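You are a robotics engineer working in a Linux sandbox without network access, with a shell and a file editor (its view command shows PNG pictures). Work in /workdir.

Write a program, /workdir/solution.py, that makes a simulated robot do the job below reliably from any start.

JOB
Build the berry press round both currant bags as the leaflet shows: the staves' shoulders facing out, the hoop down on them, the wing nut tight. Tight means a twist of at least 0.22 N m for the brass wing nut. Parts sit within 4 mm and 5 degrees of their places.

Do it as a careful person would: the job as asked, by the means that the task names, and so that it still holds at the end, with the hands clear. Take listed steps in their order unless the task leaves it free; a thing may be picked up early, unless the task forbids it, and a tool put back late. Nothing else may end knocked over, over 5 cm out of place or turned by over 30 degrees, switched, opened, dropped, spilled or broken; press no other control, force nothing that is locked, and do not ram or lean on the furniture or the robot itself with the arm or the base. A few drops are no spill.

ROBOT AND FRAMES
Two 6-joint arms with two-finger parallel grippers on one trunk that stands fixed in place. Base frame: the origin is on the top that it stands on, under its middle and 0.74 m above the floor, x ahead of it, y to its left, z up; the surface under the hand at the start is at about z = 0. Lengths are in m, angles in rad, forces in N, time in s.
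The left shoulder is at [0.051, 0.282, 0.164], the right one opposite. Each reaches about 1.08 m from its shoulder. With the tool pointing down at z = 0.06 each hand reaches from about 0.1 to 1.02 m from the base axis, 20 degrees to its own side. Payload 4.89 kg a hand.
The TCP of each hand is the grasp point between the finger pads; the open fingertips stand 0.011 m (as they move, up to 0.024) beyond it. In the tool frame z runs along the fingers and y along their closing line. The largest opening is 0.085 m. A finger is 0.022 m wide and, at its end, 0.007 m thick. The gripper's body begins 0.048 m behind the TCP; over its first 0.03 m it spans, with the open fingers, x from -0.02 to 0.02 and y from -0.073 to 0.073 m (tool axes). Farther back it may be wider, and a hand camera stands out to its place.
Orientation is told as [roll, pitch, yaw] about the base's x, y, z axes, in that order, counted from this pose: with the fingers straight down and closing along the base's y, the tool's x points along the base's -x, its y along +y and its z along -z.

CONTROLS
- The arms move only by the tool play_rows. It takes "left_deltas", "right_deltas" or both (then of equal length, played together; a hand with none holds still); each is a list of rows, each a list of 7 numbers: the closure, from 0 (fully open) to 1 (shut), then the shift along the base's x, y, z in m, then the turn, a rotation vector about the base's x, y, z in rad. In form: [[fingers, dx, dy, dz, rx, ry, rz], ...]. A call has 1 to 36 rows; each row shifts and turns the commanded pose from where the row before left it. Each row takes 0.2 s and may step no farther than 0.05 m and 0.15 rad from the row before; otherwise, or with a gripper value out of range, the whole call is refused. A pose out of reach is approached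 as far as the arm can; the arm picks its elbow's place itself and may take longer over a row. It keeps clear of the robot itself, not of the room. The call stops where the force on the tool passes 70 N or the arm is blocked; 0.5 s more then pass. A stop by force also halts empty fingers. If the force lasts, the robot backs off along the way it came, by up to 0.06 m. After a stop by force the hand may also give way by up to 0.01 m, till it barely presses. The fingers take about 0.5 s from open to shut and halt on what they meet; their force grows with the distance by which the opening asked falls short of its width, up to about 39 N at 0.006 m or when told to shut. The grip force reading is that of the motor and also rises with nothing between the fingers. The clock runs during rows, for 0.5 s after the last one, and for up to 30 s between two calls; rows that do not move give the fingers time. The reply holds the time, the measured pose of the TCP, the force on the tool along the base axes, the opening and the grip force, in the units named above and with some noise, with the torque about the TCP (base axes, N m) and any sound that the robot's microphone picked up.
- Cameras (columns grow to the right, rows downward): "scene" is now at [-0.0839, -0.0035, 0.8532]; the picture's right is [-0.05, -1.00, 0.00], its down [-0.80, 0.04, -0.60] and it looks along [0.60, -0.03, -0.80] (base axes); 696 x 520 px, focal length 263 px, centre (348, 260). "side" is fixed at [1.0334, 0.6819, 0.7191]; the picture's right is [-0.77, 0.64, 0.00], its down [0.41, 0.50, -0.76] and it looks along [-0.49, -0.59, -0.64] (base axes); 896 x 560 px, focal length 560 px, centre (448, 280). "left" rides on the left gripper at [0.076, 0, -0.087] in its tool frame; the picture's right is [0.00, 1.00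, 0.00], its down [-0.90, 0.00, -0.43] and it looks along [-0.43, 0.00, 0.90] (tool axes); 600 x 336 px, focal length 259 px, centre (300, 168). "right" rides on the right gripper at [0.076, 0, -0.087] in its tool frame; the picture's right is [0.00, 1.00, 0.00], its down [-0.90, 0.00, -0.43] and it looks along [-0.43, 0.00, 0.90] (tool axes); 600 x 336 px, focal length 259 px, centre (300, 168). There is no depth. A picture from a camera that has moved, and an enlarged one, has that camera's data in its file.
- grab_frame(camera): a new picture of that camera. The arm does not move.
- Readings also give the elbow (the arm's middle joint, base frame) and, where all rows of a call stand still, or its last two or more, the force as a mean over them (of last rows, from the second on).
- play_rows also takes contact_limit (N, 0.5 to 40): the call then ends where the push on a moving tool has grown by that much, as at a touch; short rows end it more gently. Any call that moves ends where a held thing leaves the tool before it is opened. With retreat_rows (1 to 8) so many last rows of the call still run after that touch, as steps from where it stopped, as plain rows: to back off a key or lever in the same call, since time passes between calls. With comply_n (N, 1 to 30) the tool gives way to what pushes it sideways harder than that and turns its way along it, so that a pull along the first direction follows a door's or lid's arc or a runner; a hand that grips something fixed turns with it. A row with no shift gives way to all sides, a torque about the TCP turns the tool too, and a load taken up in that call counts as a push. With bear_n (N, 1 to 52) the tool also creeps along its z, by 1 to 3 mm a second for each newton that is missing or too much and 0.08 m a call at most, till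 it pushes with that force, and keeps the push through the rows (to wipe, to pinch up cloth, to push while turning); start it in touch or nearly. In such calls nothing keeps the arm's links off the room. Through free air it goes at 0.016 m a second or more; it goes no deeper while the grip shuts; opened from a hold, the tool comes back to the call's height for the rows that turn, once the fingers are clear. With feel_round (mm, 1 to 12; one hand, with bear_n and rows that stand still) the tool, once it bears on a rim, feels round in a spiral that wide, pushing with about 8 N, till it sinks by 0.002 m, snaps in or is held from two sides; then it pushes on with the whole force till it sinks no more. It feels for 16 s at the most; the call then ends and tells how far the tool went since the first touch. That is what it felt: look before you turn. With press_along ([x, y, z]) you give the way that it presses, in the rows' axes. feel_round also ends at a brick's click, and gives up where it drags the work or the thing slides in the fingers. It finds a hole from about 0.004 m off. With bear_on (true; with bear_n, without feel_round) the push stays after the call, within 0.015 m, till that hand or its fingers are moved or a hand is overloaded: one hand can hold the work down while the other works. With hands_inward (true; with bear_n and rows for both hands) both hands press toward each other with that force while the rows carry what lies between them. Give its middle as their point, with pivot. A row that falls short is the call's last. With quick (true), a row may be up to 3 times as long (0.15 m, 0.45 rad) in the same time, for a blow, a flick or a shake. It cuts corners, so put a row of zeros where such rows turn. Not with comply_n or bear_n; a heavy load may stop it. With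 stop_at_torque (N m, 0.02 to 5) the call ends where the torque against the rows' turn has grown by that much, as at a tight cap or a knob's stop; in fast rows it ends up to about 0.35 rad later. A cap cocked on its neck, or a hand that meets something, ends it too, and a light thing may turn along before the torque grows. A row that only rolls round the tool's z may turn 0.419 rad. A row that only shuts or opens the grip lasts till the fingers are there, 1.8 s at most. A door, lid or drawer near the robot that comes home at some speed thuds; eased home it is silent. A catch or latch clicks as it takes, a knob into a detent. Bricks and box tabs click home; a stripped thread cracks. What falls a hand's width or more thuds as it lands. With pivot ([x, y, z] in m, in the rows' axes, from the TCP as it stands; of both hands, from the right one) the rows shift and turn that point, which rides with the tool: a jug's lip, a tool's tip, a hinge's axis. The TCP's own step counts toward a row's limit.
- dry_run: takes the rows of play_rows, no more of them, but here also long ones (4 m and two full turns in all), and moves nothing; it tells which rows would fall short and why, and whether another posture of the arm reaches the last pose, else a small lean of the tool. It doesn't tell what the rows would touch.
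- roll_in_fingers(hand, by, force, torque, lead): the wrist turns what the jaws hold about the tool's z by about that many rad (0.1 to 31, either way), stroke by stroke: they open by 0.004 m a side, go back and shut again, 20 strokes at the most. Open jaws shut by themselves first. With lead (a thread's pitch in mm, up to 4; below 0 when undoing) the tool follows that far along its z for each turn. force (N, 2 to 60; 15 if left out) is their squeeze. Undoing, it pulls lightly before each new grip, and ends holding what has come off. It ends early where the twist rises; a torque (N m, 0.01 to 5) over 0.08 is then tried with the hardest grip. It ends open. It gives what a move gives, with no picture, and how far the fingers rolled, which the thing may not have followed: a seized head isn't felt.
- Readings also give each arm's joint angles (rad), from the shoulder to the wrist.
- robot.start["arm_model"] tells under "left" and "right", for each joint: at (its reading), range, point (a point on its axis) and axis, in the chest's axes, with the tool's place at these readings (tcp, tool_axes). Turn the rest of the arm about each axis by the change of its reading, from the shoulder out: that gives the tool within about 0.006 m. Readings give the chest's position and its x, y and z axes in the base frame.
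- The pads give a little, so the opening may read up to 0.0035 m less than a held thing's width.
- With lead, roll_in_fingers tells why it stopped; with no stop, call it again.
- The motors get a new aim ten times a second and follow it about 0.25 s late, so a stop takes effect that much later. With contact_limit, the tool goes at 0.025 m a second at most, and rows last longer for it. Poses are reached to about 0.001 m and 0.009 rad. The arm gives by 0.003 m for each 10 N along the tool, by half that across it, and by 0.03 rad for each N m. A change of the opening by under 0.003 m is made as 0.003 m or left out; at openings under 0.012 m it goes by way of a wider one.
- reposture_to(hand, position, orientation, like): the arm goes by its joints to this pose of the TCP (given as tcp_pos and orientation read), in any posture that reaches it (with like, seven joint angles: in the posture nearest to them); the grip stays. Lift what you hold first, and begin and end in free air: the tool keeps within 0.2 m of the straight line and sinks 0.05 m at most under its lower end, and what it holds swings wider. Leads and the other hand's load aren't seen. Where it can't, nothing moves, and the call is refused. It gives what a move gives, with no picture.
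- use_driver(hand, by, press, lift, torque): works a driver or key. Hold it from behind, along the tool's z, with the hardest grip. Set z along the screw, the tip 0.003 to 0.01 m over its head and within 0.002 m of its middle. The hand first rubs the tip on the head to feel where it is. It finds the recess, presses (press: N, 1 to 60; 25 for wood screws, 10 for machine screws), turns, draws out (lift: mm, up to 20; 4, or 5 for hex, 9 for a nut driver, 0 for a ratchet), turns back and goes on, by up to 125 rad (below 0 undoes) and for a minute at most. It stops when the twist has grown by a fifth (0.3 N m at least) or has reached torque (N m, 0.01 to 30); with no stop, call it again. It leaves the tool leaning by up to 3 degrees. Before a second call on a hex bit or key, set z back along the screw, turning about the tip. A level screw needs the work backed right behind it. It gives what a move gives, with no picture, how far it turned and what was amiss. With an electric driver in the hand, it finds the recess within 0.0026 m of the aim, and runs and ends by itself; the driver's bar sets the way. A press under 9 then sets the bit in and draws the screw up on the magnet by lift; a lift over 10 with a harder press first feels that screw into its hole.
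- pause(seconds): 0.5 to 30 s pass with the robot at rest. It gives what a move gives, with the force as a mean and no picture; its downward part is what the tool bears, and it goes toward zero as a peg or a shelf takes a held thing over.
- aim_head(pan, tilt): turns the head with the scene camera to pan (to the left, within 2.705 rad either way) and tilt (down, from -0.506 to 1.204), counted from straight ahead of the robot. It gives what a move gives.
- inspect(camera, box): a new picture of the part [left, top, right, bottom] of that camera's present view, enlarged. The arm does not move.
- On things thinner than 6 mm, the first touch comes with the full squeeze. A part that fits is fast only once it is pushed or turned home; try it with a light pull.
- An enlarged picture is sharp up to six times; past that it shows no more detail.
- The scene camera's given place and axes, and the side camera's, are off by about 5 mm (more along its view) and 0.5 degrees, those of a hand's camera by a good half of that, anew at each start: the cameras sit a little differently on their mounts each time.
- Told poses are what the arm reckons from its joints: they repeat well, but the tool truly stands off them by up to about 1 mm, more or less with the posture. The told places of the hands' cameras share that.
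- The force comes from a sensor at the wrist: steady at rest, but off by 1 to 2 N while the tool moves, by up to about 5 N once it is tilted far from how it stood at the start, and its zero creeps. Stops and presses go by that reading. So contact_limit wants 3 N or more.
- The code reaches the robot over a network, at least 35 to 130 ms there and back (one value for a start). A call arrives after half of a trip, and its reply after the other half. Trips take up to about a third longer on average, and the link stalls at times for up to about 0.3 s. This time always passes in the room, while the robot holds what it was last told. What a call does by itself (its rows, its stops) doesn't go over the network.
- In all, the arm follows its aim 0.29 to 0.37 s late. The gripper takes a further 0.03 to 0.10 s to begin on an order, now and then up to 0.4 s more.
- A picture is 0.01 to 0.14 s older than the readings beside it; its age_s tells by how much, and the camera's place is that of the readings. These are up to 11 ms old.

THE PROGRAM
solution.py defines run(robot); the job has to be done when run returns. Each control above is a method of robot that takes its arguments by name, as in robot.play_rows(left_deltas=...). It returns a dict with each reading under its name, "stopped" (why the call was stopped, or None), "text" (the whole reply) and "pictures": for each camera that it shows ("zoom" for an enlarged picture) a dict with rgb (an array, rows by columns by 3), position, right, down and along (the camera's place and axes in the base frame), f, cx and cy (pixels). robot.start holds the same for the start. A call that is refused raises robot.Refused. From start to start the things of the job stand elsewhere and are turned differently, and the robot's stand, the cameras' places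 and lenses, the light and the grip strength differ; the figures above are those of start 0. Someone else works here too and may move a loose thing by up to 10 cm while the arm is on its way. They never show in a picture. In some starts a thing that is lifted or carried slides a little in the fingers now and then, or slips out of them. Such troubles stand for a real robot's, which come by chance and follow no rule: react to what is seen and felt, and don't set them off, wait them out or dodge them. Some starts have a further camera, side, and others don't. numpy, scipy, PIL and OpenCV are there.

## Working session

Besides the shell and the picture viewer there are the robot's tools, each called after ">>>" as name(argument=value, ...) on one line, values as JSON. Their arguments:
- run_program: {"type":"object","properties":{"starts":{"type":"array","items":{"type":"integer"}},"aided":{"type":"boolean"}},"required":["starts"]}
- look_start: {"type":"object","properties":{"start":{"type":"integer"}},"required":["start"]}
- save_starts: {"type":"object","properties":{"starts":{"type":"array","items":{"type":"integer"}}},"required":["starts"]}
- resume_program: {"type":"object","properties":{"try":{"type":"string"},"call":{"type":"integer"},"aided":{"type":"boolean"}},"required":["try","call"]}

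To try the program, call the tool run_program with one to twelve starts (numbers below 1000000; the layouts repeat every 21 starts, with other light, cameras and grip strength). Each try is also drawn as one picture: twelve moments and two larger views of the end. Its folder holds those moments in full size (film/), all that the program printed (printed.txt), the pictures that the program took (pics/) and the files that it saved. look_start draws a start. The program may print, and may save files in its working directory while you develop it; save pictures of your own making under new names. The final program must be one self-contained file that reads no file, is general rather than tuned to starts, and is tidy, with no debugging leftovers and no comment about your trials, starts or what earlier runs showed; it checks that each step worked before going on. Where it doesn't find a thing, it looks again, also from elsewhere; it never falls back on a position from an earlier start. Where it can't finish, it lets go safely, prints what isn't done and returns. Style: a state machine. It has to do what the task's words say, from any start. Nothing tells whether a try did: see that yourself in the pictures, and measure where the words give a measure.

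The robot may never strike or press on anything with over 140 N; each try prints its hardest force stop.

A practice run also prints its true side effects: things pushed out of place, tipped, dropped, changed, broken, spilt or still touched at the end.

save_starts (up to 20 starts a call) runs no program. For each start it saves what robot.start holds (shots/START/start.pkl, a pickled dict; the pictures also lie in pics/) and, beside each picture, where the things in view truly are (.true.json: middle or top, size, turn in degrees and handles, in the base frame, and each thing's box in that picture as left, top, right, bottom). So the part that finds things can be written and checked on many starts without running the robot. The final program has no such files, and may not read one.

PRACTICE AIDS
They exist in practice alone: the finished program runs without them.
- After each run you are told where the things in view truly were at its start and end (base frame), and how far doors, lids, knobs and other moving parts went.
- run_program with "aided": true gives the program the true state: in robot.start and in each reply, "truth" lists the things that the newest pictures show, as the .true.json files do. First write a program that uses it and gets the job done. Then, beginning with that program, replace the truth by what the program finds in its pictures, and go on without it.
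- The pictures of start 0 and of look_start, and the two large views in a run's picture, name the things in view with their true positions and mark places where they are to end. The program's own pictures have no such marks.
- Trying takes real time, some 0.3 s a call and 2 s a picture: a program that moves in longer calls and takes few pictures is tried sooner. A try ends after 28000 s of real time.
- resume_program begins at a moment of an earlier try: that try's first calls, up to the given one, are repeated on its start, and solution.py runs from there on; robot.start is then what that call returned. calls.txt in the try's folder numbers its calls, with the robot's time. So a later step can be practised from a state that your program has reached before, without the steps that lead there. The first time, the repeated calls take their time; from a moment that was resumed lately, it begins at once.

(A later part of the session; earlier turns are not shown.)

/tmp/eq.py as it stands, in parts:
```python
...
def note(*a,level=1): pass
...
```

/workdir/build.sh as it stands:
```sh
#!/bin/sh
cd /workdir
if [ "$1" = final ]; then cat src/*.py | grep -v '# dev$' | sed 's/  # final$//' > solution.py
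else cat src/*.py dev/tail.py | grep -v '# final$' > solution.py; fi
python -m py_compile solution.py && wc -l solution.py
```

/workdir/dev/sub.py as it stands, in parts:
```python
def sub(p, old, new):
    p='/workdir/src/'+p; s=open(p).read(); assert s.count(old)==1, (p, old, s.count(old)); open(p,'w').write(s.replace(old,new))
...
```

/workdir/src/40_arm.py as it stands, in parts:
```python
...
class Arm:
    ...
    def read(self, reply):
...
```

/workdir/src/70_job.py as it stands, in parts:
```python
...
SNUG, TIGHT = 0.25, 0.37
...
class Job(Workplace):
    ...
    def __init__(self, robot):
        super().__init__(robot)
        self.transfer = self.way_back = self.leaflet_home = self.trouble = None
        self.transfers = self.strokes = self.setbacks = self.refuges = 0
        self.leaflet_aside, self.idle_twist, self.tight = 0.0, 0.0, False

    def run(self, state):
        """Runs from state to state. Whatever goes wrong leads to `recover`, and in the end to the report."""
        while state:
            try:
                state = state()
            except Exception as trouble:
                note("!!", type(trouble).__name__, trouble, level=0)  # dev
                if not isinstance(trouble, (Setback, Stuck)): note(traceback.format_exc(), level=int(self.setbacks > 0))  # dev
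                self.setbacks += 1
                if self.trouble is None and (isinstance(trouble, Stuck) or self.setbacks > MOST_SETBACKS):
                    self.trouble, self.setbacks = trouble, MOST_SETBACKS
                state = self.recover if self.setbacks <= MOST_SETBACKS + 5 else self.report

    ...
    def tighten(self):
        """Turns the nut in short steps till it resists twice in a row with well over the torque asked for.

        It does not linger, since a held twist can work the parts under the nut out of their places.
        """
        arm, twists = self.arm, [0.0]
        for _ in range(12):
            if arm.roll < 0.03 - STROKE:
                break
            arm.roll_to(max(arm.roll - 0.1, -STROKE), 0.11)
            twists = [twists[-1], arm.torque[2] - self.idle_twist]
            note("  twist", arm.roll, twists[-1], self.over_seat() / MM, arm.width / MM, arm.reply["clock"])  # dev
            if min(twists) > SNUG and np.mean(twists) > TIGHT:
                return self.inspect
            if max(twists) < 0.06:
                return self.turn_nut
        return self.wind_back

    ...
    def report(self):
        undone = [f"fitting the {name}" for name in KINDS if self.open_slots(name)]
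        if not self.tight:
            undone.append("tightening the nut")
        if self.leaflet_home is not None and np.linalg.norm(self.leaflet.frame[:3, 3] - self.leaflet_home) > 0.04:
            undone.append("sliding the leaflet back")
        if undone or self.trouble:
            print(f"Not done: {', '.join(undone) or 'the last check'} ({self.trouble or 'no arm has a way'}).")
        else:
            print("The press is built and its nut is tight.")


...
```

```bash
cd /workdir && cat src/65_place*.py; cat dev/tail.py
```

```text
# ---------------------------------------------------------------- the workplace

SOCKET_TURNS = np.array([pose(axes=rot_z(k * 36 * DEG)) for k in range(10)])
PLACES = {
    "bag": [pose(axes=axes) @ pose([0, 0.5 * MM, 31 * MM]) for axes in (UPRIGHT, HALF_TURN)],
    "stave": list(SOCKET_TURNS @ pose([67 * MM, 0, 30 * MM])),
    "hoop": [pose([0, 0, 105 * MM])],
    "board": [pose([0, 0, 100 * MM], axes) for axes in (UPRIGHT, HALF_TURN)],
    "block": [pose([x * MM, 0, 128 * MM], rot_z(np.pi / 2)) for x in (-25, 25)],
    "plate": [pose([0, 0, 152 * MM])],
    "nut": [pose([0, 0, 170 * MM])]}
LEEWAYS = np.linspace((2.4 * MM, 2.5 * DEG), (4 * MM, 5 * DEG), 4)
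CLOSE, FAIR, ALLOWED = 0, 1, 3

UNSEEN = Thing(Shape([box(300, 750, -700, 700, 0, 200)], spacing=200, skin=30), np.eye(4))
GLANCES = [(0.3, 1.1), (-0.3, 1.1), (0.0, 0.95)]
SURVEY = [(0.44, 0.56, 0.42), (0.30, 0.33, 0.32), (0.44, 0.30, 0.30), (0.57, 0.33, 0.32), (0.44, 0.04, 0.18)]
ELSEWHERE = [(0, 0, 0, 0.54), (0.04, -0.05, -0.05, 0.5), (0.02, 0.05, 0.04, 0.42), (0.01, -0.07, 0.02, 0.56)]
ROUND_BASE = [(0, 0, 0), (-0.13, 0, 0), (0, 0.14, -1.5), (0.12, 0, -2.4), (0, -0.11, 1.4), (0.08, 0.1, 0)]
SETTLED = np.array([20 * MM, 20 * MM, 0.3 * MM, 0.1 * DEG, 0.1 * DEG, 20 * DEG])


class Setback(Exception):
    """A step did not go as planned. The job frees the hand, looks round and carries on from what it sees."""


class Stuck(Exception):
    """The job cannot go on."""


def follow_part(views, part, things, reach=5 * MM, give=LOOSE):
    """Fits a part near where it was, turned round if that fits clearly better. Gives the score and the pose."""
    slid = slide(views, part.shape, part.frame, square_grid(reach, 1.25 * MM), 0.8 * MM, neighbours(part, things))[1]
    best = best_of(settle(views, part, guess, things, give=give) for guess in (part.frame, slid))
    alike = [settle(views, part, guess, things, give=give) for guess in look_alikes(part.shape, best[1])]
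    return best_of([best, *((score - 0.06, frame) for score, frame in alike)])


def along_rib(views, frame):
    """Of the ten turns at which the base's sockets fit, the one at which its rib and its spout fit too."""
    shifts = square_grid(2 * MM, MM)
    return max(frame @ SOCKET_TURNS, key=lambda option: slide(views, RIB_AND_SPOUT, option, shifts, MM)[0])


class Workplace:
    """What is known of the table, and the ways to look at it and to move over it."""

    def __init__(self, robot):
        self.robot = robot
        self.left, self.right = Arm(robot, "left"), Arm(robot, "right")
        self.left.other, self.right.other = self.right, self.left
        self.behind = Thing(BEHIND, np.eye(4))
        self.leaflet = self.base = self.cloth = None
        self.mats, self.loose, self.built = {}, [], {}
        self.arm, self.part, self.held = self.right, None, None
        self.rounds = 0

    # ------------------------------------------------------------ what is known

    def parts(self):
        return [*self.loose, *self.built.values()]

    def missing(self, name):
        return max(KINDS[name].count - sum(part.kind.name == name for part in self.parts()), 0)

    def things(self, but=None):
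        things = [self.behind, self.leaflet, self.base, self.cloth, *self.mats.values(), *self.parts()]
        return [thing for thing in things if thing is not None and thing is not but] + [UNSEEN] * (len(self.mats) < 2)

    def ground(self, give=0.0):
        return Ground(self.things(but=self.part if self.held is not None else None), give)

    def move_base(self, frame):
        frame = pose([*frame[:2, 3], 0], rot_z(heading(frame[:, 0])))
        for part in self.built.values():
            part.frame = frame @ inverse(self.base.frame) @ part.frame
        self.base.frame = frame

    def forget(self, part):
        self.loose = [other for other in self.loose if other is not part]

    def open_slots(self, name):
        return [slot for slot in range(len(PLACES[name])) if (name, slot) not in self.built]

    def misfit(self, part, slot):
        """How far a part is from a place: distance and angle."""
        place = self.base.frame @ PLACES[part.kind.name][slot]
        angle = min(apart(part.frame, place @ pose(axes=twin))[1] for twin in part.kind.twins)
        return np.linalg.norm(part.middle - carry(place, part.shape.middle)), angle

    def sits(self, part, slot, leeway):
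        """Whether a part sits in a place. The leeway widens, up to what the job allows, each time it is put in anew."""
        return np.all(self.misfit(part, slot) < LEEWAYS[np.clip(part.placings - 1, leeway, ALLOWED)])

    # ------------------------------------------------------------ moving about

    def points(self, arm):
        load = [carry(self.held, self.part.shape.skin)] if self.held is not None and arm is self.arm else []
        return np.vstack([hand_points(arm.width), *load])

    def try_to_go(self, arm, end, give=0.0):
        frames = route(arm, self.ground(give), arm.pose, end, self.points(arm))
        if frames is None:
            note("no route", arm.name, end[:3, 3])  # dev
            return False
        stopped = arm.follow(frames)
        if stopped or apart(arm.pose, end)[0] > 8 * MM:
            raise Setback(f"the {arm.name} arm did not arrive: {stopped}")
        return True

    def go(self, arm, *ends):
        """Goes to the first of the poses to which there is a way."""
        for end in ends:
            there = np.dot(apart(arm.pose, end), (1, 0.2)) < 3 * MM
            if there or self.try_to_go(arm, end) or self.try_to_go(arm, end, BOLD):
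                return
        raise Setback(f"there is no way for the {arm.name} arm")

    def raised(self, arm, tool, least=0.0):
        """The pose over `tool` from which the hand and its load can travel."""
        return shifted(tool, UP * max(least, self.ground().depth(carry(tool, self.points(arm)), TRAVEL_MARGIN)))

    def clear_away(self, arm):
        """Makes way for an arm: the other one goes to its parking place."""
        if apart(arm.other.pose, arm.other.parking)[0] > 0.01:
            self.go(arm.other, arm.other.parking, arm.other.waiting)

    def stand_by(self):
        for arm in (self.arm, self.arm.other):
            self.go(arm, arm.waiting)

    # ------------------------------------------------------------ the leaflet

    def glance_at_leaflet(self):
        """The score and the pose of the leaflet's stand in the head's picture."""
        view = View(self.robot.grab_frame(camera="scene")["pictures"]["scene"])
        shifts = square_grid(0.17, 5 * MM)
        slid = best_first(slide([view], LEAFLET, pose([0.27, 0, 0], rot_z(angle * DEG)), shifts, 4 * MM)
                          for angle in range(-20, 21, 2))
        fits = [fit([view], LEAFLET, frame, reaches=(8, 5, 3, 3), give=FLAT) for _, frame in slid[:4]]
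        return slid[0][0], max(fits, key=lambda frame: edge_score([view], LEAFLET, frame))

    def find_leaflet(self):
        """Finds the leaflet's stand, turning the head if need be. Once known, it keeps its place while hidden."""
        score, frame = self.glance_at_leaflet()
        for pan, tilt in GLANCES:
            if score < FOUND and self.leaflet is None:
                self.robot.aim_head(pan=pan, tilt=tilt)
                score, frame = best_of([(score, frame), self.glance_at_leaflet()])
        if score > FOUND or self.leaflet is None:
            self.leaflet = Thing(LEAFLET, frame, soft=0)
        note("leaflet", score, self.leaflet.frame[:2, 3], heading(self.leaflet.frame[:, 0]) / DEG)  # dev

    def leaflet_grips(self, shift):
        """The arms and their poses on the leaflet's top edge that serve for a shift, the freest first."""
        frame, behind, options = self.leaflet.frame, Ground([self.behind]), []
        down = unit(frame[:3, :3] @ [143, 0, -267.5])
        arms = [arm for arm in (self.left, self.right) if arm.side * (2 * frame[1, 3] + shift[1]) <= 0.02]
        for arm, along, lean in itertools.product(arms, np.arange(0, 0.191, 0.01), range(-30, 31, 10)):
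            closing = arm.side * unit(np.cross(down, frame[:3, 1]))
            approach = np.cos(lean * DEG) * down - arm.side * np.sin(lean * DEG) * frame[:3, 1]
            grip = pose(carry(frame, [-0.144, arm.side * along, 0.267]) + 5 * MM * down,
                        np.column_stack([np.cross(closing, approach), closing, approach]))
            tools = np.array([shifted(grip, share * shift - back * down) for share in (0, 1) for back in (0, 0.05)])
            if arm_room(arm, tools, behind, arm.other.pose).min() > 0:
                room = (behind.distance(posture(arm.side, tools)[1]) - BALLS).min()
                options.append((room - abs(lean) * 0.1 * MM, arm, grip, tools[1]))
        return [option[1:] for option in best_first(options)[:20]]

    def drag_leaflet(self, shift):
        """Takes the leaflet's stand by its top edge and shifts it. Tells whether an arm had a way to do so."""
        self.stand_by()
        for arm, grip, backed in self.leaflet_grips(shift):
            if self.try_to_go(arm, backed):
                self.arm = arm
                arm.set_width(0.05)
                arm.move(grip, 0.08, contact_limit=8)
                arm.set_width(0)
                arm.move(shifted(arm.pose, shift), 0.05, contact_limit=15)
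                self.leaflet.frame = shifted(self.leaflet.frame, (arm.pose - grip)[:3, 3] * [1, 1, 0])
                arm.set_width(0.04)
                arm.move(shifted(arm.pose, (backed - grip)[:3, 3]), 0.1)
                self.go(arm, arm.waiting)
                return True
        return False

    def slide_leaflet(self, goal):
        """Slides the leaflet's stand to a place, in stages where no grip serves for the whole way."""
        for _ in range(5):
            shift = goal - self.leaflet.frame[:3, 3]
            if np.linalg.norm(shift) < 12 * MM or not any(self.drag_leaflet(share * shift) for share in (1, 0.5, 0.25)):
                break
            self.find_leaflet()

    # ------------------------------------------------------------ looking round

    def aim_camera(self, arm, eye, target, swing=0.0):
        """Brings an arm's camera to a place and opens the fingers out of its sight. Tells whether there was a way."""
        there = self.try_to_go(arm, looking(eye, target, arm.side * swing))
        if there and arm.width < 0.08:
            arm.set_width(WIDEST)
        return there

    def survey_views(self, arm):
        """Views of an arm's side of the table, from other places in each round."""
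        self.clear_away(arm)
        *shift, ahead = ELSEWHERE[self.rounds % len(ELSEWHERE)]
        views = [arm.wide_view() for x, y, aim in SURVEY
                 if self.aim_camera(arm, np.add([x, y, 0.5], shift) * [1, arm.side, 1], [ahead, arm.side * aim, 0])]
        if len(views) < 2:
            raise Setback(f"the {arm.name} arm cannot look round")
        return views

    def basket(self):
        """The base with the staves that stand in it."""
        staves = [(STAVE, PLACES[name][slot]) for name, slot in self.built if name == "stave"]
        return Group([(BASE, np.eye(4)), *staves])

    def refit_base(self, views, reach=5 * MM):
        """Fits the base near where it was. Tells whether it is there."""
        score, frame = follow_part(views, Thing(self.basket(), self.base.frame), self.parts(), reach, SETTLED)
        note("  base", score, (frame - self.base.frame)[:3, 3] / MM, wrap(heading(frame[:, 0]) - heading(self.base.frame[:, 0])) / DEG)  # dev
        if score > STILL_THERE:
            self.move_base(frame)
        return score > STILL_THERE

    def find_base(self, views):
        if self.base is not None and self.refit_base(views[-3:], 10 * MM):
            return
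        turns = range(0, 360 if self.built else 36, 6)
        score, frame = locate(views[-3:], self.basket(), pose([0.48, 0, 0]), 0.2, turns)
        note("base", score, frame[:2, 3], heading(frame[:, 0]) / DEG)  # dev
        if score < 0.25:
            raise Setback("the press's base is not in sight")
        if self.built:
            self.move_base(min(frame @ SOCKET_TURNS, key=lambda frame: apart(frame, self.base.frame)[1]))
        else:
            self.base = Thing(BASE, along_rib(views, frame))

    def calibrate_camera(self, arm, views):
        """Finds how the camera sits on its mount, from views all round the base."""
        middle = self.base.frame[:3, 3] + 0.06 * UP
        close = [arm.view((125, 70, 475, 266)) for x, y, swing in ROUND_BASE
                 if self.aim_camera(arm, middle + [x, arm.side * y, 0.33], middle, swing)]
        frame, mount = calibrate(close + views[-3:], BASE, self.base.frame)
        note("mount", arm.name, len(close), mount[:3, 3] / MM, turn_vector(mount[:3, :3]) / DEG, edge_score(close, BASE, frame), frame[:2, 3], heading(frame[:, 0]) / DEG)  # dev
        if edge_score(close, BASE, frame) < 0.6:
            self.base = None
            raise Setback("the press's base does not look as it should")
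        self.move_base(frame if self.built else along_rib(close, frame))
        arm.mount = mount
        for view in views:
            view.camera = view.told @ mount

    def work_views(self):
        """Views of the press from over it and from two sides. They have to show its base where it was."""
        arm, hoop = self.arm, self.base.frame @ PLACES["hoop"][0]
        views = [arm.close_view(HOOP, hoop) for x, y, swing in ROUND_BASE[:3]
                 if self.aim_camera(arm, hoop[:3, 3] + [x, arm.side * y, 0.285], hoop[:3, 3], swing)]
        if not views or not self.refit_base(views):
            raise Setback("the press's base is not where it was")
        return views

    def find_nut_on_spindle(self, views):
        """Counts the nut as built in if it sits on the spindle, at any height and turn."""
        place, heights = self.base.frame @ PLACES["nut"][0], np.outer(np.arange(-2, 18) * MM, UP)
        frame = slide_and_turn(views, NUT, place, range(0, 180, 5), heights, MM)
        frame = fit(views, NUT, frame, reaches=(2, 1.5, 1), give=SETTLED)
        note("  nut on spindle", edge_score(views, NUT, frame), (frame - place)[:3, 3] / MM)  # dev
        if edge_score(views, NUT, frame) > FOUND:
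            self.loose = [part for part in self.loose if part.shape is not NUT]
            self.built["nut", 0] = Part(KINDS["nut"], frame)

    def audit_place(self, views, name, slot):
        """Counts a place as filled just if the views show a part in it."""
        known = self.built.pop((name, slot), None)
        part = known or Part(KINDS[name], self.base.frame @ PLACES[name][slot])
        doubles = [other for other in self.loose
                   if other.kind is part.kind and np.linalg.norm(other.middle - part.middle) < 15 * MM]
        others = [other for other in self.parts() if other not in doubles]
        score, part.frame = follow_part(views, part, others, 2.5 * MM, SETTLED)
        note("  audit", name, slot, score, self.misfit(part, slot)[0] / MM, self.misfit(part, slot)[1] / DEG, bool(known))  # dev
        if score > (STILL_THERE if known else FOUND) and self.sits(part, slot, FAIR):
            self.loose = [other for other in self.loose if other not in doubles]
            self.built[name, slot] = part
        elif known:
            self.loose.append(known)

    def audit(self):
        """Looks closely at the places of the step that was begun last and of the one that is due."""
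        views = self.work_views()
        if not self.open_slots("plate"):
            self.find_nut_on_spindle(views)
        begun = [name for name in KINDS if len(self.open_slots(name)) < KINDS[name].count]
        due = [name for name in KINDS if self.open_slots(name)]
        for name in KINDS:
            if name in begun[-1:] + due[:1] and name != "nut":
                for slot in range(KINDS[name].count):
                    self.audit_place(views, name, slot)
        show("review", views[-1], list(self.built.values()))  # dev

    def take_stock(self, arm, views):
        """Finds the mat, the loose parts and the cloth on an arm's side of the table."""
        usual = ("bag", "stave", "plate") if arm is self.right else ("nut", "hoop", "board", "block")
        names = KINDS if len(self.mats) == 2 else usual
        shape = TRAY if arm is self.left else RACK
        _, frame = locate(views, shape, pose([0.51, 0.31 * arm.side, 0]), 0.16, range(-14, 15, 2))
        self.mats[arm.name] = Thing(shape, frame)
        for part in [part for part in self.loose if part.middle[1] * arm.side > -0.05]:
            score, part.frame = follow_part(views, part, self.things())
            note("  again", part.kind.name, score, level=2)  # dev
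            if score < STILL_THERE:
                self.forget(part)
        middle = frame[1, 3] - arm.side * MAT_SIDE
        low, high = sorted((middle + arm.side * (TABLE_SIDE + 0.02), middle - arm.side * 0.14))
        search = Search(views, [0.16, low, -8 * MM], [TABLE_FRONT, high, 0.22 if self.built else 0.12], middle)
        for wide, name in itertools.product((False, True), names):
            if self.missing(name):
                self.loose += search.find(KINDS[name], self.missing(name), self.things(), wide)
        for part in self.loose:
            if part.middle[1] * arm.side > -0.05:
                search.reconsider(part, self.things(but=part))
        if arm is self.right:
            self.cloth = search.cloth(self.things(but=self.cloth))
        note("stock", arm.name, "missing", {name: self.missing(name) for name in KINDS if self.missing(name)})  # dev
        show("stock", views[len(views) // 2], [self.base, self.mats[arm.name], *self.parts(), *filter(None, [self.cloth])])  # dev


# ---- dev helpers
import os, pickle, time, json, signal, traceback
def _dog(*a): raise SystemExit('watchdog')
np.set_printoptions(precision=2, suppress=True, linewidth=200)
CALLS, SHOWN, T0 = [0], [0], time.time()
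def _fmt(v):
    if isinstance(v, (float, np.floating)): return f"{v:.3g}" if abs(v) < 100 else f"{v:.1f}"
    if isinstance(v, np.ndarray): return "[" + " ".join(_fmt(float(round(x, 3 if np.abs(v).max() < 0.8 else 1))) for x in v.ravel()) + "]"
    return str(v)
def note(*a, level=1):
    line = " ".join(_fmt(v) for v in a)
    with open("log.txt", "a") as f: f.write(f"{CALLS[0]:4d} {time.time() - T0:5.0f} {line}\n")
    if level == 0: print(line)
def show(name, view, things, others=()):
    im = view.rgb.copy(); its = items(things); occl = its + items([o for o in others if o not in things])
    for shape, frame in its:
        e = Edges(view, shape, frame, [o for o in occl if o[1] is not frame and o[0] is not BASE and o[0] is not RACK and o[0] is not TRAY])
        if len(e.own):
            for u, v in view.project(carry(frame, e.own)): cv2.circle(im, (int(u * 16), int(v * 16)), 10, (0, 255, 0), -1, cv2.LINE_AA, 4)
    cv2.imwrite(f"o{CALLS[0]:04d}_{name}.jpg", im[..., ::-1])
class Counting:
    def __init__(self, robot): self._r = robot
    def __getattr__(self, name):
        v = getattr(self._r, name)
        if not callable(v) or isinstance(v, type): return v
        def call(*a, **k):
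            CALLS[0] += 1
            signal.alarm(0)
            r = v(*a, **k)
            signal.alarm(400)
            if CALLS[0] > 2200 or time.time() - T0 > 5400: raise SystemExit("watchdog: too long")
            return r
        return call
_NAMES = {id(globals()[n]): n for n in "BASE RACK TRAY LEAFLET BEHIND".split()}
class _P(pickle.Pickler):
    def persistent_id(self, o):
        if isinstance(o, type) and o.__module__ == Job.__module__ and globals().get(o.__name__) is o: return ("global", o.__name__)
        if isinstance(o, Kind): return ("kind", o.name)
        if isinstance(o, Shape):
            if id(o) in _NAMES: return ("global", _NAMES[id(o)])
            for k in KINDS.values():
                if k.shape is o: return ("shape", k.name)
        if isinstance(o, Counting): return ("robot", "")
def checkpoint(job, tag=""):
    for t in job.things() + job.parts(): t._drawn_at, t._patches = None, {}
    with open(f"ck{CALLS[0]:04d}{tag}.pkl", "wb") as f: _P(f).dump(job.__dict__)
    note("checkpoint", tag, len(job.built))
def start(robot):
    proxy = Counting(robot); signal.signal(signal.SIGALRM, _dog)
    if robot.start.get("clock", 1) == 0:
        job = Job(proxy); return job, job.begin
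    here = "_" + os.path.basename(os.getcwd()).split("_")[1] + "/"
    path, state = next(line for line in open("/workdir/dev/resume.txt") if here in line).split()[:2]
    class U(pickle.Unpickler):
        def persistent_load(self, p):
            return {"kind": lambda: KINDS[p[1]], "shape": lambda: KINDS[p[1]].shape, "global": lambda: globals()[p[1]], "robot": lambda: proxy}[p[0]]()
        def find_class(self, m, n):
            return globals()[n] if n in ("Arm", "Thing", "Part", "Shape", "Solid", "Transfer", "Grasp", "View") else super().find_class(m, n)
    job = Job.__new__(Job); job.__dict__.update(U(open(path, "rb")).load())
    CALLS[0] = int(os.path.basename(path)[2:6])
    if os.path.exists("/workdir/dev/exp.py"): exec(open("/workdir/dev/exp.py").read(), globals())
    return job, getattr(job, state) if hasattr(job, state) else (lambda: globals()[state](job))
```

```bash
cd /workdir && python - <<'EOF'
exec(open('dev/sub.py').read())
import glob
f=[p for p in glob.glob('src/70_job*')][0].split('/')[-1]
print(f)
EOF
cat dev/sub.py; grep -n "class Arm" -A140 src/40_arm*.py | sed -n 1,150p
```

```text
70_job.py
def sub(p, old, new):
    p='/workdir/src/'+p; s=open(p).read(); assert s.count(old)==1, (p, old, s.count(old)); open(p,'w').write(s.replace(old,new))
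def cut(p, a, b, new):
    p='/workdir/src/'+p; s=open(p).read(); assert s.count(a)==1, (p,a,s.count(a)); i=s.index(a); j=s.index(b,i); open(p,'w').write(s[:i]+new+s[j:])
88:class Arm:
89-    """One arm with its gripper and its camera."""
90-
91-    def __init__(self, robot, name):
92-        self.robot, self.name, self.side = robot, name, 1 if name == "left" else -1
93-        self.closure, self.mount, self.other = 0.0, UNKNOWN_MOUNT, None
94-        self.parking = pose([0.34, 0.56 * self.side, 0.48], DOWN)
95-        self.waiting = pose([0.40, 0.26 * self.side, 0.42], DOWN)
96-        self.focal = robot.start["pictures"][name]["f"]
97-        self.read(robot.start)
98-
99-    def read(self, reply):
100-        axes = Rotation.from_euler("xyz", reply[self.name + "_orientation"]).as_matrix() @ DOWN
101-        self.pose = pose(reply[self.name + "_tcp_pos"], axes)
102-        self.force = np.array(reply[self.name + "_force"])  # dev
103-        self.torque = np.array(reply[self.name + "_wrist_torque"])
104-        self.width = reply[self.name + "_grip_width"]
105-        self.squeeze = reply[self.name + "_gripper_force"]
106-        self.reply = reply
107-
108-    def follow(self, poses, **options):
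109-        """Plays one row for each pose. Gives the reason if the robot stopped early."""
110-        aim = self.pose
111-        for first_row in range(0, len(poses), 36):
112-            rows = []
113-            for goal in poses[first_row:first_row + 36]:
114-                shift = np.round(goal[:3, 3] - aim[:3, 3], 4)
115-                spin = np.round(turn_vector(goal[:3, :3] @ aim[:3, :3].T), 4)
116-                rows.append([self.closure, *shift.tolist(), *spin.tolist()])
117-                aim = pose(aim[:3, 3] + shift, turn(spin) @ aim[:3, :3])
118-            if self.play(rows, **options):
119-                return self.reply["stopped"]
120-        return None
121-
122-    def play(self, rows, **options):
123-        self.read(self.robot.play_rows(**{self.name + "_deltas": rows}, **options))
124-        note("   ", self.name, len(rows), options, "at", self.pose[:3, 3] / MM, "roll", self.roll, "F", self.force, "T", self.torque, "w", self.width / MM, self.reply["stopped"], level=2)  # dev
125-        return self.reply["stopped"]
126-
127-    @property
128-    def roll(self):
129-        return roll_of(self.side, self.pose)
130-
131-    def roll_to(self, roll, step, **options):
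132-        """Turns the tool about its own z, by `step` a row at the most."""
133-        angle = self.roll - roll
134-        count = min(int(abs(angle) / step) + 1, 36)
135-        spin = np.round(self.pose[:3, 2] * np.clip(angle / count, -step, step), 4)
136-        return self.play([[self.closure, 0, 0, 0, *spin.tolist()]] * count, **options)
137-
138-    def move(self, end, speed=0.22, **options):
139-        return self.follow([*glide(self.side, self.pose, end, speed), end], **options)
140-
141-    def creep(self, end, step, limit):
142-        """Moves in short rows till it is there or touches something. Gives the reason if it stopped."""
143-        length, angle = apart(self.pose, end)
144-        count = int(max(length / step, angle / (3 * DEG))) + 1
145-        return self.follow([between(self.pose, end, (k + 1) / count) for k in range(count)], contact_limit=limit)
146-
147-    def set_width(self, width):
148-        self.closure = float(np.clip(1 - width / WIDEST, 0, 1))
149-        return self.follow([self.pose] * 3)
150-
151-    def close_on(self, grasp):
152-        """Shuts the fingers and tells whether they have the part.
153-
154-        Wide fingers reach out as they shut, so they stop short where they meet nothing.
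155-        """
156-        if grasp.width > 0.035:
157-            self.set_width(grasp.width - grasp.play - 2 * MM)
158-            if not grasp.closed_at(self.width):
159-                return False
160-        self.set_width(0)
161-        return grasp.closed_at(self.width)
162-
163-    def hand(self):
164-        return [(fingers(round(min(self.width, WIDEST) / MM)), self.pose)]
165-
166-    def picture(self, window=None):
167-        """The camera's whole picture, or an enlarged window (left, top, right, bottom) of it.
168-
169-        Its place is reckoned from the tool's reading, so that what it shows and where the fingers go agree.
170-        """
171-        if window is None:
172-            picture = self.robot.grab_frame(camera=self.name)["pictures"][self.name]
173-        else:
174-            picture = self.robot.inspect(camera=self.name, box=[int(v) for v in window])["pictures"]["zoom"]
175-        return dict(picture, position=carry(self.pose, LENS))
176-
177-    def view(self, window=None):
178-        return View(self.picture(window), self.mount, self.hand())
179-
180-    def close_view(self, shape, frame):
181-        """A view that is enlarged round a posed shape."""
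182-        camera = self.pose @ pose(LENS, np.column_stack([Y_AXIS, np.cross(SIGHT, Y_AXIS), SIGHT])) @ self.mount
183-        local = carry(inverse(camera) @ frame, shape.corners)
184-        pixels = np.clip(PICTURE / 2 + self.focal * local[:, :2] / np.maximum(local[:, 2:], 0.02), 0, PICTURE)
185-        low, high = pixels.min(0), pixels.max(0)
186-        size = PICTURE / 12 * np.clip(np.ceil(12 * ((high - low + 36) / PICTURE).max()), 4, 12)
187-        corner = np.clip(np.round((low + high - size) / 2), 0, PICTURE - size)
188-        return self.view(None if size[0] == PICTURE[0] else [*corner, *(corner + size)])
189-
190-    def wide_view(self):
191-        """The part of the picture above the fingers, at more than twice the detail."""
192-        tiles = [[self.picture((u, v, u + 250, v + 140)) for u in (50, 300)] for v in (0, 140)]
193-        whole = np.vstack([np.hstack([tile["rgb"] for tile in row]) for row in tiles])
194-        return View(dict(tiles[0][0], rgb=whole), self.mount, self.hand())
```

```bash
cd /workdir && cp -r src dev/keep/src_044 && python - <<'EOF'
exec(open('dev/sub.py').read())
f='70_job.py'
sub(f,'''                note("!!", type(trouble).__name__, trouble, level=0)  # dev
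''','''                print(f"Setback: {trouble}.")
                note("!!", type(trouble).__name__, trouble)  # dev
''')
sub(f,'''self.leaflet_aside, self.idle_twist, self.tight = 0.0, 0.0, False''','''self.leaflet_aside, self.idle_twist, self.twist, self.tight = 0.0, 0.0, 0.0, False''')
sub(f,'''            if min(twists) > SNUG and np.mean(twists) > TIGHT:
                return self.inspect''','''            if min(twists) > SNUG and np.mean(twists) > TIGHT:
                self.twist = np.mean(twists)
                return self.inspect''')
sub(f,'''print("The press is built and its nut is tight.")''','''print(f"The press is built, and its nut is tight at {self.twist:.2f} N m.")''')
EOF
./build.sh; sed -n '/show("approach"/,/def bring/p' src/70_job.py
```

```text
2540 solution.py
        show("approach", views[-1], [part], self.parts())  # dev
        shift, angle = apart(part.frame, planned)
        if shift > 3 * MM or angle > 3 * DEG or not part.placings and self.accept(part):
            self.rise()
            return self.choose
        return self.grip

    def grip(self):
        arm, part, grasp = self.arm, self.part, self.transfer.grasp
        tool = part.frame @ grasp.frame
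        arm.move(shifted(tool, APPROACH * way_out(tool)), 0.05)
        if arm.creep(tool, 4 * MM, 6) and apart(arm.pose, tool)[0] > 3 * MM:
            raise Setback(f"the fingers met something at the {part.kind.name}")
        if not arm.close_on(grasp):
            raise Setback(f"the fingers did not close on the {part.kind.name}")
        note("  gripped", (arm.width - grasp.width) / MM, arm.squeeze, arm.force)  # dev
        held = inverse(arm.pose) @ part.frame
        held[1, 3] = inverse(grasp.frame)[1, 3]
        if arm.creep(shifted(arm.pose, 0.02 * UP), 4 * MM, 20):
            raise Setback(f"the {part.kind.name} did not come up")
        self.held, self.refuges = held, 0
        self.way_back = Transfer(grasp, 0, part.frame, self.transfer.pick_slack, 0)
        return self.bring

    def bring(self):
```

>>> run_program(starts=[20,41,62,83,104,108,111])

```text
start 20: the program ran to its end; ended at 1639 s after 916 calls; force stops 0; side effects: none; picture: runs/045_start20/film.png
truly, at the start (base frame, m): red press base middle [0.472, -0.1, 0.099], turned 90.0 degrees; oak press stave middle [0.509, -0.453, 0.056], turned -142.0 degrees; oak press stave middle [0.497, -0.364, 0.056], turned -13.0 degrees; oak press stave middle [0.402, -0.405, 0.056], turned 180.0 degrees; oak press stave middle [0.402, -0.349, 0.056], turned 180.0 degrees; oak press stave middle [0.344, -0.294, 0.048], turned 81.0 degrees; oak press stave middle [0.624, -0.529, 0.056], turned -39.0 degrees; oak press stave middle [0.513, -0.548, 0.056], turned 101.0 degrees; oak press stave middle [0.363, -0.377, 0.048], turned -18.0 degrees; oak press stave middle [0.305, -0.338, 0.015], turned -93.0 degrees; oak press stave middle [0.467, -0.293, 0.056], turned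 0.0 degrees; muslin currant bag middle [0.546, -0.335, 0.043], turned 90.0 degrees; half-round press board middle [0.587, 0.315, 0.022], turned 10.0 degrees; dark press block middle [0.465, 0.326, 0.02], turned 86.0 degrees; muslin currant bag middle [0.608, -0.278, 0.043], turned -84.0 degrees; half-round press board middle [0.6, 0.131, 0.022], turned -94.0 degrees
truly, at the end (base frame, m): red press base middle [0.472, -0.1, 0.099], turned 90.0 degrees; oak press stave middle [0.398, -0.121, 0.078], turned -162.0 degrees; oak press stave middle [0.398, -0.079, 0.078], turned 163.0 degrees; oak press stave middle [0.526, -0.121, 0.078], turned -18.0 degrees; oak press stave middle [0.502, -0.046, 0.078], turned 54.0 degrees; oak press stave middle [0.423, -0.046, 0.078], turned 126.0 degrees; oak press stave middle [0.423, -0.154, 0.078], turned -126.0 degrees; oak press stave middle [0.462, -0.167, 0.078], turned -90.0 degrees; oak press stave middle [0.526, -0.08, 0.078], turned 18.0 degrees; oak press stave middle [0.501, -0.154, 0.078], turned -54.0 degrees; oak press stave middle [0.462, -0.033, 0.078], turned 90.0 degrees; muslin currant bag middle [0.492, -0.102, 0.065], turned -90.0 degrees; half-round press board middle [0.43, -0.099, 0.114], turned 90.0 degrees; dark press block middle [0.463, -0.076, 0.14], turned 90.0 degrees; muslin currant bag middle [0.432, -0.101, 0.065], turned 89.0 degrees; half-round press board middle [0.495, -0.101, 0.114], turned -90.0 degrees
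Setback: the right arm did not arrive: stopped in row 11 (right hand): the held thing left the tool; the commanded pose is now the measured one.
Setback: the right arm did not arrive: stopped in row 7 (right hand): the held thing left the tool; the commanded pose is now the measured one.
Setback: the left arm did not arrive: stopped in row 5 (left hand): the held thing left the tool; the commanded pose is now the measured one.
Setback: the right arm did not arrive: stopped in row 7 (right hand): the held thing left the tool; the commanded pose is now the measured one.
Setback: the plate did not come up.
  final hoop 0 0.613 0.63 0.405
  final board 0 0.668 1.31 0.153
  final board 1 0.699 0.776 0.349
  final block 0 0.652 0.906 0.951
  final block 1 0.702 0.81 1.35
  final plate 0 0.784 0.873 0.462
The press is built, and its nut is tight at 0.60 N m.

start 41: the program ran to its end; ended at 1326 s after 671 calls; force stops 0; side effects: none; picture: runs/045_start41/film.png
truly, at the start (base frame, m): red press base middle [0.472, -0.1, 0.099], turned 90.0 degrees; oak press stave middle [0.509, -0.453, 0.056], turned -142.0 degrees; oak press stave middle [0.497, -0.364, 0.056], turned -13.0 degrees; oak press stave middle [0.402, -0.405, 0.056], turned 180.0 degrees; oak press stave middle [0.402, -0.349, 0.056], turned 180.0 degrees; oak press stave middle [0.344, -0.294, 0.048], turned 81.0 degrees; oak press stave middle [0.624, -0.529, 0.056], turned -39.0 degrees; oak press stave middle [0.513, -0.548, 0.056], turned 101.0 degrees; oak press stave middle [0.363, -0.377, 0.048], turned -18.0 degrees; oak press stave middle [0.305, -0.338, 0.015], turned -93.0 degrees; oak press stave middle [0.467, -0.293, 0.056], turned 0.0 degrees; muslin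 currant bag middle [0.546, -0.335, 0.043], turned 90.0 degrees; half-round press board middle [0.587, 0.315, 0.022], turned 10.0 degrees; dark press block middle [0.465, 0.326, 0.02], turned 86.0 degrees; muslin currant bag middle [0.608, -0.278, 0.043], turned -84.0 degrees; half-round press board middle [0.6, 0.131, 0.022], turned -94.0 degrees
truly, at the end (base frame, m): red press base middle [0.472, -0.1, 0.099], turned 90.0 degrees; oak press stave middle [0.398, -0.121, 0.078], turned -161.0 degrees; oak press stave middle [0.525, -0.079, 0.078], turned 19.0 degrees; oak press stave middle [0.526, -0.121, 0.078], turned -18.0 degrees; oak press stave middle [0.501, -0.046, 0.078], turned 53.0 degrees; oak press stave middle [0.422, -0.046, 0.078], turned 127.0 degrees; oak press stave middle [0.462, -0.167, 0.078], turned -90.0 degrees; oak press stave middle [0.501, -0.155, 0.078], turned -54.0 degrees; oak press stave middle [0.398, -0.079, 0.078], turned 162.0 degrees; oak press stave middle [0.422, -0.154, 0.078], turned -125.0 degrees; oak press stave middle [0.462, -0.033, 0.078], turned 89.0 degrees; muslin currant bag middle [0.492, -0.101, 0.065], turned -91.0 degrees; half-round press board middle [0.43, -0.101, 0.114], turned 90.0 degrees; dark press block middle [0.462, -0.076, 0.14], turned -91.0 degrees; muslin currant bag middle [0.431, -0.1, 0.065], turned 88.0 degrees; half-round press board middle [0.495, -0.1, 0.114], turned -90.0 degrees
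  final hoop 0 0.583 0.889 0.444
  final board 0 0.63 0.75 0.507
  final board 1 0.706 1.33 0.489
  final block 0 0.632 0.205 0.277
  final block 1 0.75 1.02 0.977
  final plate 0 0.662 0.675 1.5
The press is built, and its nut is tight at 0.63 N m.

start 62: the program ran to its end; ended at 1469 s after 785 calls; force stops 0; side effects: none; picture: runs/045_start62/film.png
truly, at the start (base frame, m): red press base middle [0.472, -0.1, 0.099], turned 90.0 degrees; oak press stave middle [0.509, -0.453, 0.056], turned -142.0 degrees; oak press stave middle [0.497, -0.364, 0.056], turned -13.0 degrees; oak press stave middle [0.402, -0.405, 0.056], turned -180.0 degrees; oak press stave middle [0.402, -0.349, 0.056], turned -180.0 degrees; oak press stave middle [0.344, -0.294, 0.048], turned 81.0 degrees; oak press stave middle [0.624, -0.529, 0.056], turned -39.0 degrees; oak press stave middle [0.513, -0.548, 0.056], turned 101.0 degrees; oak press stave middle [0.363, -0.377, 0.048], turned -17.0 degrees; oak press stave middle [0.305, -0.338, 0.015], turned -93.0 degrees; oak press stave middle [0.467, -0.293, 0.056], turned 0.0 degrees; muslin currant bag middle [0.546, -0.335, 0.043], turned 90.0 degrees; half-round press board middle [0.587, 0.315, 0.022], turned 11.0 degrees; dark press block middle [0.465, 0.326, 0.02], turned 87.0 degrees; muslin currant bag middle [0.608, -0.278, 0.043], turned -84.0 degrees; half-round press board middle [0.6, 0.131, 0.022], turned -93.0 degrees
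truly, at the end (base frame, m): red press base middle [0.472, -0.1, 0.099], turned 90.0 degrees; oak press stave middle [0.526, -0.121, 0.078], turned -18.0 degrees; oak press stave middle [0.526, -0.079, 0.078], turned 18.0 degrees; oak press stave middle [0.398, -0.12, 0.078], turned -162.0 degrees; oak press stave middle [0.398, -0.079, 0.078], turned 161.0 degrees; oak press stave middle [0.502, -0.046, 0.078], turned 54.0 degrees; oak press stave middle [0.462, -0.167, 0.078], turned -91.0 degrees; oak press stave middle [0.423, -0.154, 0.078], turned -126.0 degrees; oak press stave middle [0.423, -0.045, 0.078], turned 126.0 degrees; oak press stave middle [0.502, -0.154, 0.078], turned -54.0 degrees; oak press stave middle [0.462, -0.033, 0.078], turned 90.0 degrees; muslin currant bag middle [0.492, -0.101, 0.065], turned -90.0 degrees; half-round press board middle [0.43, -0.1, 0.114], turned 89.0 degrees; dark press block middle [0.462, -0.076, 0.14], turned -90.0 degrees; muslin currant bag middle [0.433, -0.102, 0.065], turned 87.0 degrees; half-round press board middle [0.495, -0.099, 0.114], turned -90.0 degrees
Setback: the bag has slid in the fingers.
Setback: the stave is not where it was.
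Setback: the left arm did not arrive: stopped in row 5 (left hand): the held thing left the tool; the commanded pose is now the measured one.
  final hoop 0 0.661 0.593 0.354
  final board 0 0.718 0.729 0.872
  final board 1 0.755 1.51 0.516
  final block 0 0.711 0.921 0.719
  final block 1 0.743 1.14 0.965
  final plate 0 0.798 0.426 0.489
The press is built, and its nut is tight at 0.63 N m.

start 83: the program ran to its end; ended at 1350 s after 689 calls; force stops 0; side effects: none; picture: runs/045_start83/film.png
truly, at the start (base frame, m): red press base middle [0.472, -0.1, 0.099], turned 90.0 degrees; oak press stave middle [0.509, -0.453, 0.056], turned -142.0 degrees; oak press stave middle [0.497, -0.364, 0.056], turned -13.0 degrees; oak press stave middle [0.402, -0.405, 0.056], turned 180.0 degrees; oak press stave middle [0.402, -0.349, 0.056], turned 180.0 degrees; oak press stave middle [0.344, -0.294, 0.048], turned 81.0 degrees; oak press stave middle [0.624, -0.529, 0.056], turned -39.0 degrees; oak press stave middle [0.513, -0.548, 0.056], turned 101.0 degrees; oak press stave middle [0.363, -0.377, 0.048], turned -18.0 degrees; oak press stave middle [0.305, -0.338, 0.015], turned -93.0 degrees; oak press stave middle [0.467, -0.293, 0.056], turned 0.0 degrees; muslin currant bag middle [0.546, -0.335, 0.043], turned 90.0 degrees; half-round press board middle [0.587, 0.315, 0.022], turned 10.0 degrees; dark press block middle [0.465, 0.326, 0.02], turned 86.0 degrees; muslin currant bag middle [0.608, -0.278, 0.043], turned -84.0 degrees; half-round press board middle [0.6, 0.131, 0.022], turned -94.0 degrees
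truly, at the end (base frame, m): red press base middle [0.472, -0.1, 0.099], turned 90.0 degrees; oak press stave middle [0.398, -0.121, 0.078], turned -161.0 degrees; oak press stave middle [0.422, -0.046, 0.078], turned 126.0 degrees; oak press stave middle [0.526, -0.121, 0.078], turned -18.0 degrees; oak press stave middle [0.526, -0.079, 0.078], turned 18.0 degrees; oak press stave middle [0.502, -0.046, 0.078], turned 54.0 degrees; oak press stave middle [0.423, -0.154, 0.078], turned -125.0 degrees; oak press stave middle [0.502, -0.154, 0.078], turned -53.0 degrees; oak press stave middle [0.398, -0.08, 0.078], turned 162.0 degrees; oak press stave middle [0.462, -0.167, 0.078], turned -90.0 degrees; oak press stave middle [0.462, -0.033, 0.078], turned 90.0 degrees; muslin currant bag middle [0.432, -0.1, 0.065], turned 90.0 degrees; half-round press board middle [0.43, -0.101, 0.114], turned 90.0 degrees; dark press block middle [0.463, -0.075, 0.14], turned 91.0 degrees; muslin currant bag middle [0.493, -0.099, 0.065], turned -91.0 degrees; half-round press board middle [0.495, -0.101, 0.114], turned -90.0 degrees
  final hoop 0 0.688 0.504 0.48
  final board 0 0.746 0.741 0.441
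  final board 1 0.725 0.952 0.544
  final block 0 0.685 0.901 0.59
  final block 1 0.697 0.842 1.21
  final plate 0 0.804 0.448 0.423
The press is built, and its nut is tight at 0.64 N m.

start 104: the program ran to its end; ended at 1251 s after 643 calls; force stops 0; side effects: none; picture: runs/045_start104/film.png
truly, at the start (base frame, m): red press base middle [0.472, -0.1, 0.099], turned 90.0 degrees; oak press stave middle [0.509, -0.453, 0.056], turned -142.0 degrees; oak press stave middle [0.497, -0.364, 0.056], turned -13.0 degrees; oak press stave middle [0.402, -0.405, 0.056], turned 180.0 degrees; oak press stave middle [0.402, -0.349, 0.056], turned 180.0 degrees; oak press stave middle [0.344, -0.294, 0.048], turned 81.0 degrees; oak press stave middle [0.624, -0.529, 0.056], turned -39.0 degrees; oak press stave middle [0.513, -0.548, 0.056], turned 101.0 degrees; oak press stave middle [0.363, -0.377, 0.048], turned -18.0 degrees; oak press stave middle [0.305, -0.338, 0.015], turned -93.0 degrees; oak press stave middle [0.467, -0.293, 0.056], turned 0.0 degrees; muslin currant bag middle [0.546, -0.335, 0.043], turned 90.0 degrees; half-round press board middle [0.587, 0.315, 0.022], turned 10.0 degrees; dark press block middle [0.465, 0.326, 0.02], turned 86.0 degrees; muslin currant bag middle [0.608, -0.278, 0.043], turned -84.0 degrees; half-round press board middle [0.6, 0.131, 0.022], turned -94.0 degrees
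truly, at the end (base frame, m): red press base middle [0.472, -0.1, 0.099], turned 90.0 degrees; oak press stave middle [0.526, -0.121, 0.078], turned -18.0 degrees; oak press stave middle [0.423, -0.046, 0.078], turned 127.0 degrees; oak press stave middle [0.398, -0.12, 0.078], turned -162.0 degrees; oak press stave middle [0.526, -0.08, 0.078], turned 18.0 degrees; oak press stave middle [0.502, -0.046, 0.078], turned 54.0 degrees; oak press stave middle [0.462, -0.167, 0.078], turned -90.0 degrees; oak press stave middle [0.423, -0.154, 0.078], turned -126.0 degrees; oak press stave middle [0.398, -0.079, 0.078], turned 163.0 degrees; oak press stave middle [0.502, -0.154, 0.078], turned -53.0 degrees; oak press stave middle [0.462, -0.033, 0.078], turned 90.0 degrees; muslin currant bag middle [0.493, -0.102, 0.065], turned -91.0 degrees; half-round press board middle [0.495, -0.099, 0.114], turned -90.0 degrees; dark press block middle [0.462, -0.076, 0.14], turned -90.0 degrees; muslin currant bag middle [0.432, -0.102, 0.065], turned 88.0 degrees; half-round press board middle [0.429, -0.101, 0.114], turned 90.0 degrees
  final hoop 0 0.686 0.259 0.323
  final board 0 0.753 1.22 0.386
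  final board 1 0.74 1.45 0.485
  final block 0 0.698 0.464 0.244
  final block 1 0.737 0.883 0.891
  final plate 0 0.771 1.23 0.37
The press is built, and its nut is tight at 0.55 N m.

start 108: the program ran to its end; ended at 1393 s after 728 calls; force stops 0; side effects: none; picture: runs/045_start108/film.png
truly, at the start (base frame, m): red press base middle [0.487, 0.082, 0.099], turned 93.0 degrees; oak press stave middle [0.305, -0.315, 0.009], turned -91.0 degrees; oak press stave middle [0.597, -0.07, 0.056], turned 24.0 degrees; oak press stave middle [0.402, -0.205, 0.056], turned 180.0 degrees; oak press stave middle [0.362, -0.091, 0.048], turned 170.0 degrees; oak press stave middle [0.3, -0.184, 0.009], turned 1.0 degrees; oak press stave middle [0.499, -0.253, 0.056], turned -79.0 degrees; oak press stave middle [0.607, -0.3, 0.056], turned -105.0 degrees; oak press stave middle [0.467, -0.205, 0.056], turned 0.0 degrees; oak press stave middle [0.402, -0.101, 0.056], turned 2.0 degrees; oak press stave middle [0.35, -0.229, 0.048], turned -21.0 degrees; muslin currant bag middle [0.556, -0.156, 0.043], turned -91.0 degrees; half-round press board middle [0.637, 0.556, 0.022], turned 48.0 degrees; dark press block middle [0.465, 0.561, 0.018], turned -53.0 degrees; muslin currant bag middle [0.55, -0.275, 0.043], turned -90.0 degrees; half-round press board middle [0.623, 0.323, 0.022], turned -85.0 degrees
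truly, at the end (base frame, m): red press base middle [0.487, 0.082, 0.099], turned 93.0 degrees; oak press stave middle [0.435, 0.134, 0.078], turned 129.0 degrees; oak press stave middle [0.474, 0.149, 0.078], turned 92.0 degrees; oak press stave middle [0.542, 0.064, 0.078], turned -16.0 degrees; oak press stave middle [0.54, 0.106, 0.078], turned 21.0 degrees; oak press stave middle [0.481, 0.015, 0.078], turned -87.0 degrees; oak press stave middle [0.415, 0.058, 0.078], turned -160.0 degrees; oak press stave middle [0.441, 0.026, 0.078], turned -124.0 degrees; oak press stave middle [0.413, 0.099, 0.078], turned 165.0 degrees; oak press stave middle [0.514, 0.138, 0.078], turned 56.0 degrees; oak press stave middle [0.519, 0.029, 0.078], turned -51.0 degrees; muslin currant bag middle [0.508, 0.082, 0.065], turned -90.0 degrees; half-round press board middle [0.446, 0.08, 0.114], turned 93.0 degrees; dark press block middle [0.478, 0.107, 0.14], turned 92.0 degrees; muslin currant bag middle [0.449, 0.08, 0.065], turned 93.0 degrees; half-round press board middle [0.51, 0.085, 0.114], turned -88.0 degrees
  final hoop 0 0.731 0.687 0.423
  final board 0 0.75 0.389 0.547
  final board 1 0.754 2.25 0.454
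  final block 0 0.717 0.691 0.548
  final block 1 0.773 1.5 0.941
  final plate 0 0.79 1.01 0.821
The press is built, and its nut is tight at 0.66 N m.

start 111: the program ran to its end; ended at 1398 s after 738 calls; force stops 0; side effects: none; picture: runs/045_start111/film.png
truly, at the start (base frame, m): red press base middle [0.472, -0.1, 0.099], turned 90.0 degrees; oak press stave middle [0.444, -0.62, 0.009], turned 90.0 degrees; oak press stave middle [0.432, -0.539, 0.056], turned -41.0 degrees; oak press stave middle [0.346, -0.42, 0.048], turned -53.0 degrees; oak press stave middle [0.348, -0.361, 0.048], turned 101.0 degrees; oak press stave middle [0.402, -0.293, 0.056], turned -180.0 degrees; oak press stave middle [0.533, -0.475, 0.056], turned 134.0 degrees; oak press stave middle [0.529, -0.397, 0.056], turned 116.0 degrees; oak press stave middle [0.467, -0.405, 0.056], turned 0.0 degrees; oak press stave middle [0.467, -0.349, 0.056], turned 0.0 degrees; oak press stave middle [0.346, -0.27, 0.048], turned 133.0 degrees; muslin currant bag middle [0.572, -0.261, 0.043], turned -19.0 degrees; half-round press board middle [0.615, 0.333, 0.022], turned 15.0 degrees; dark press block middle [0.439, 0.361, 0.018], turned 40.0 degrees; muslin currant bag middle [0.57, -0.565, 0.041], turned 103.0 degrees; half-round press board middle [0.634, 0.064, 0.022], turned -83.0 degrees
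truly, at the end (base frame, m): red press base middle [0.472, -0.1, 0.099], turned 90.0 degrees; oak press stave middle [0.462, -0.167, 0.078], turned -90.0 degrees; oak press stave middle [0.502, -0.154, 0.078], turned -54.0 degrees; oak press stave middle [0.399, -0.121, 0.078], turned -162.0 degrees; oak press stave middle [0.526, -0.079, 0.078], turned 18.0 degrees; oak press stave middle [0.462, -0.033, 0.078], turned 90.0 degrees; oak press stave middle [0.423, -0.154, 0.078], turned -126.0 degrees; oak press stave middle [0.399, -0.079, 0.078], turned 162.0 degrees; oak press stave middle [0.526, -0.121, 0.078], turned -18.0 degrees; oak press stave middle [0.423, -0.045, 0.078], turned 126.0 degrees; oak press stave middle [0.502, -0.046, 0.078], turned 54.0 degrees; muslin currant bag middle [0.433, -0.101, 0.065], turned 90.0 degrees; half-round press board middle [0.43, -0.101, 0.114], turned 90.0 degrees; dark press block middle [0.463, -0.075, 0.14], turned -90.0 degrees; muslin currant bag middle [0.493, -0.1, 0.065], turned -91.0 degrees; half-round press board middle [0.495, -0.1, 0.114], turned -91.0 degrees
Setback: the right arm did not arrive: stopped in row 5 (right hand): the held thing left the tool; the commanded pose is now the measured one.
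  final hoop 0 0.72 0.987 0.536
  final board 0 0.686 0.169 0.651
  final board 1 0.721 1.26 0.555
  final block 0 0.673 0.362 0.712
  final block 1 0.767 0.683 0.863
  final plate 0 0.735 0.888 0.896
The press is built, and its nut is tight at 0.44 N m.
```

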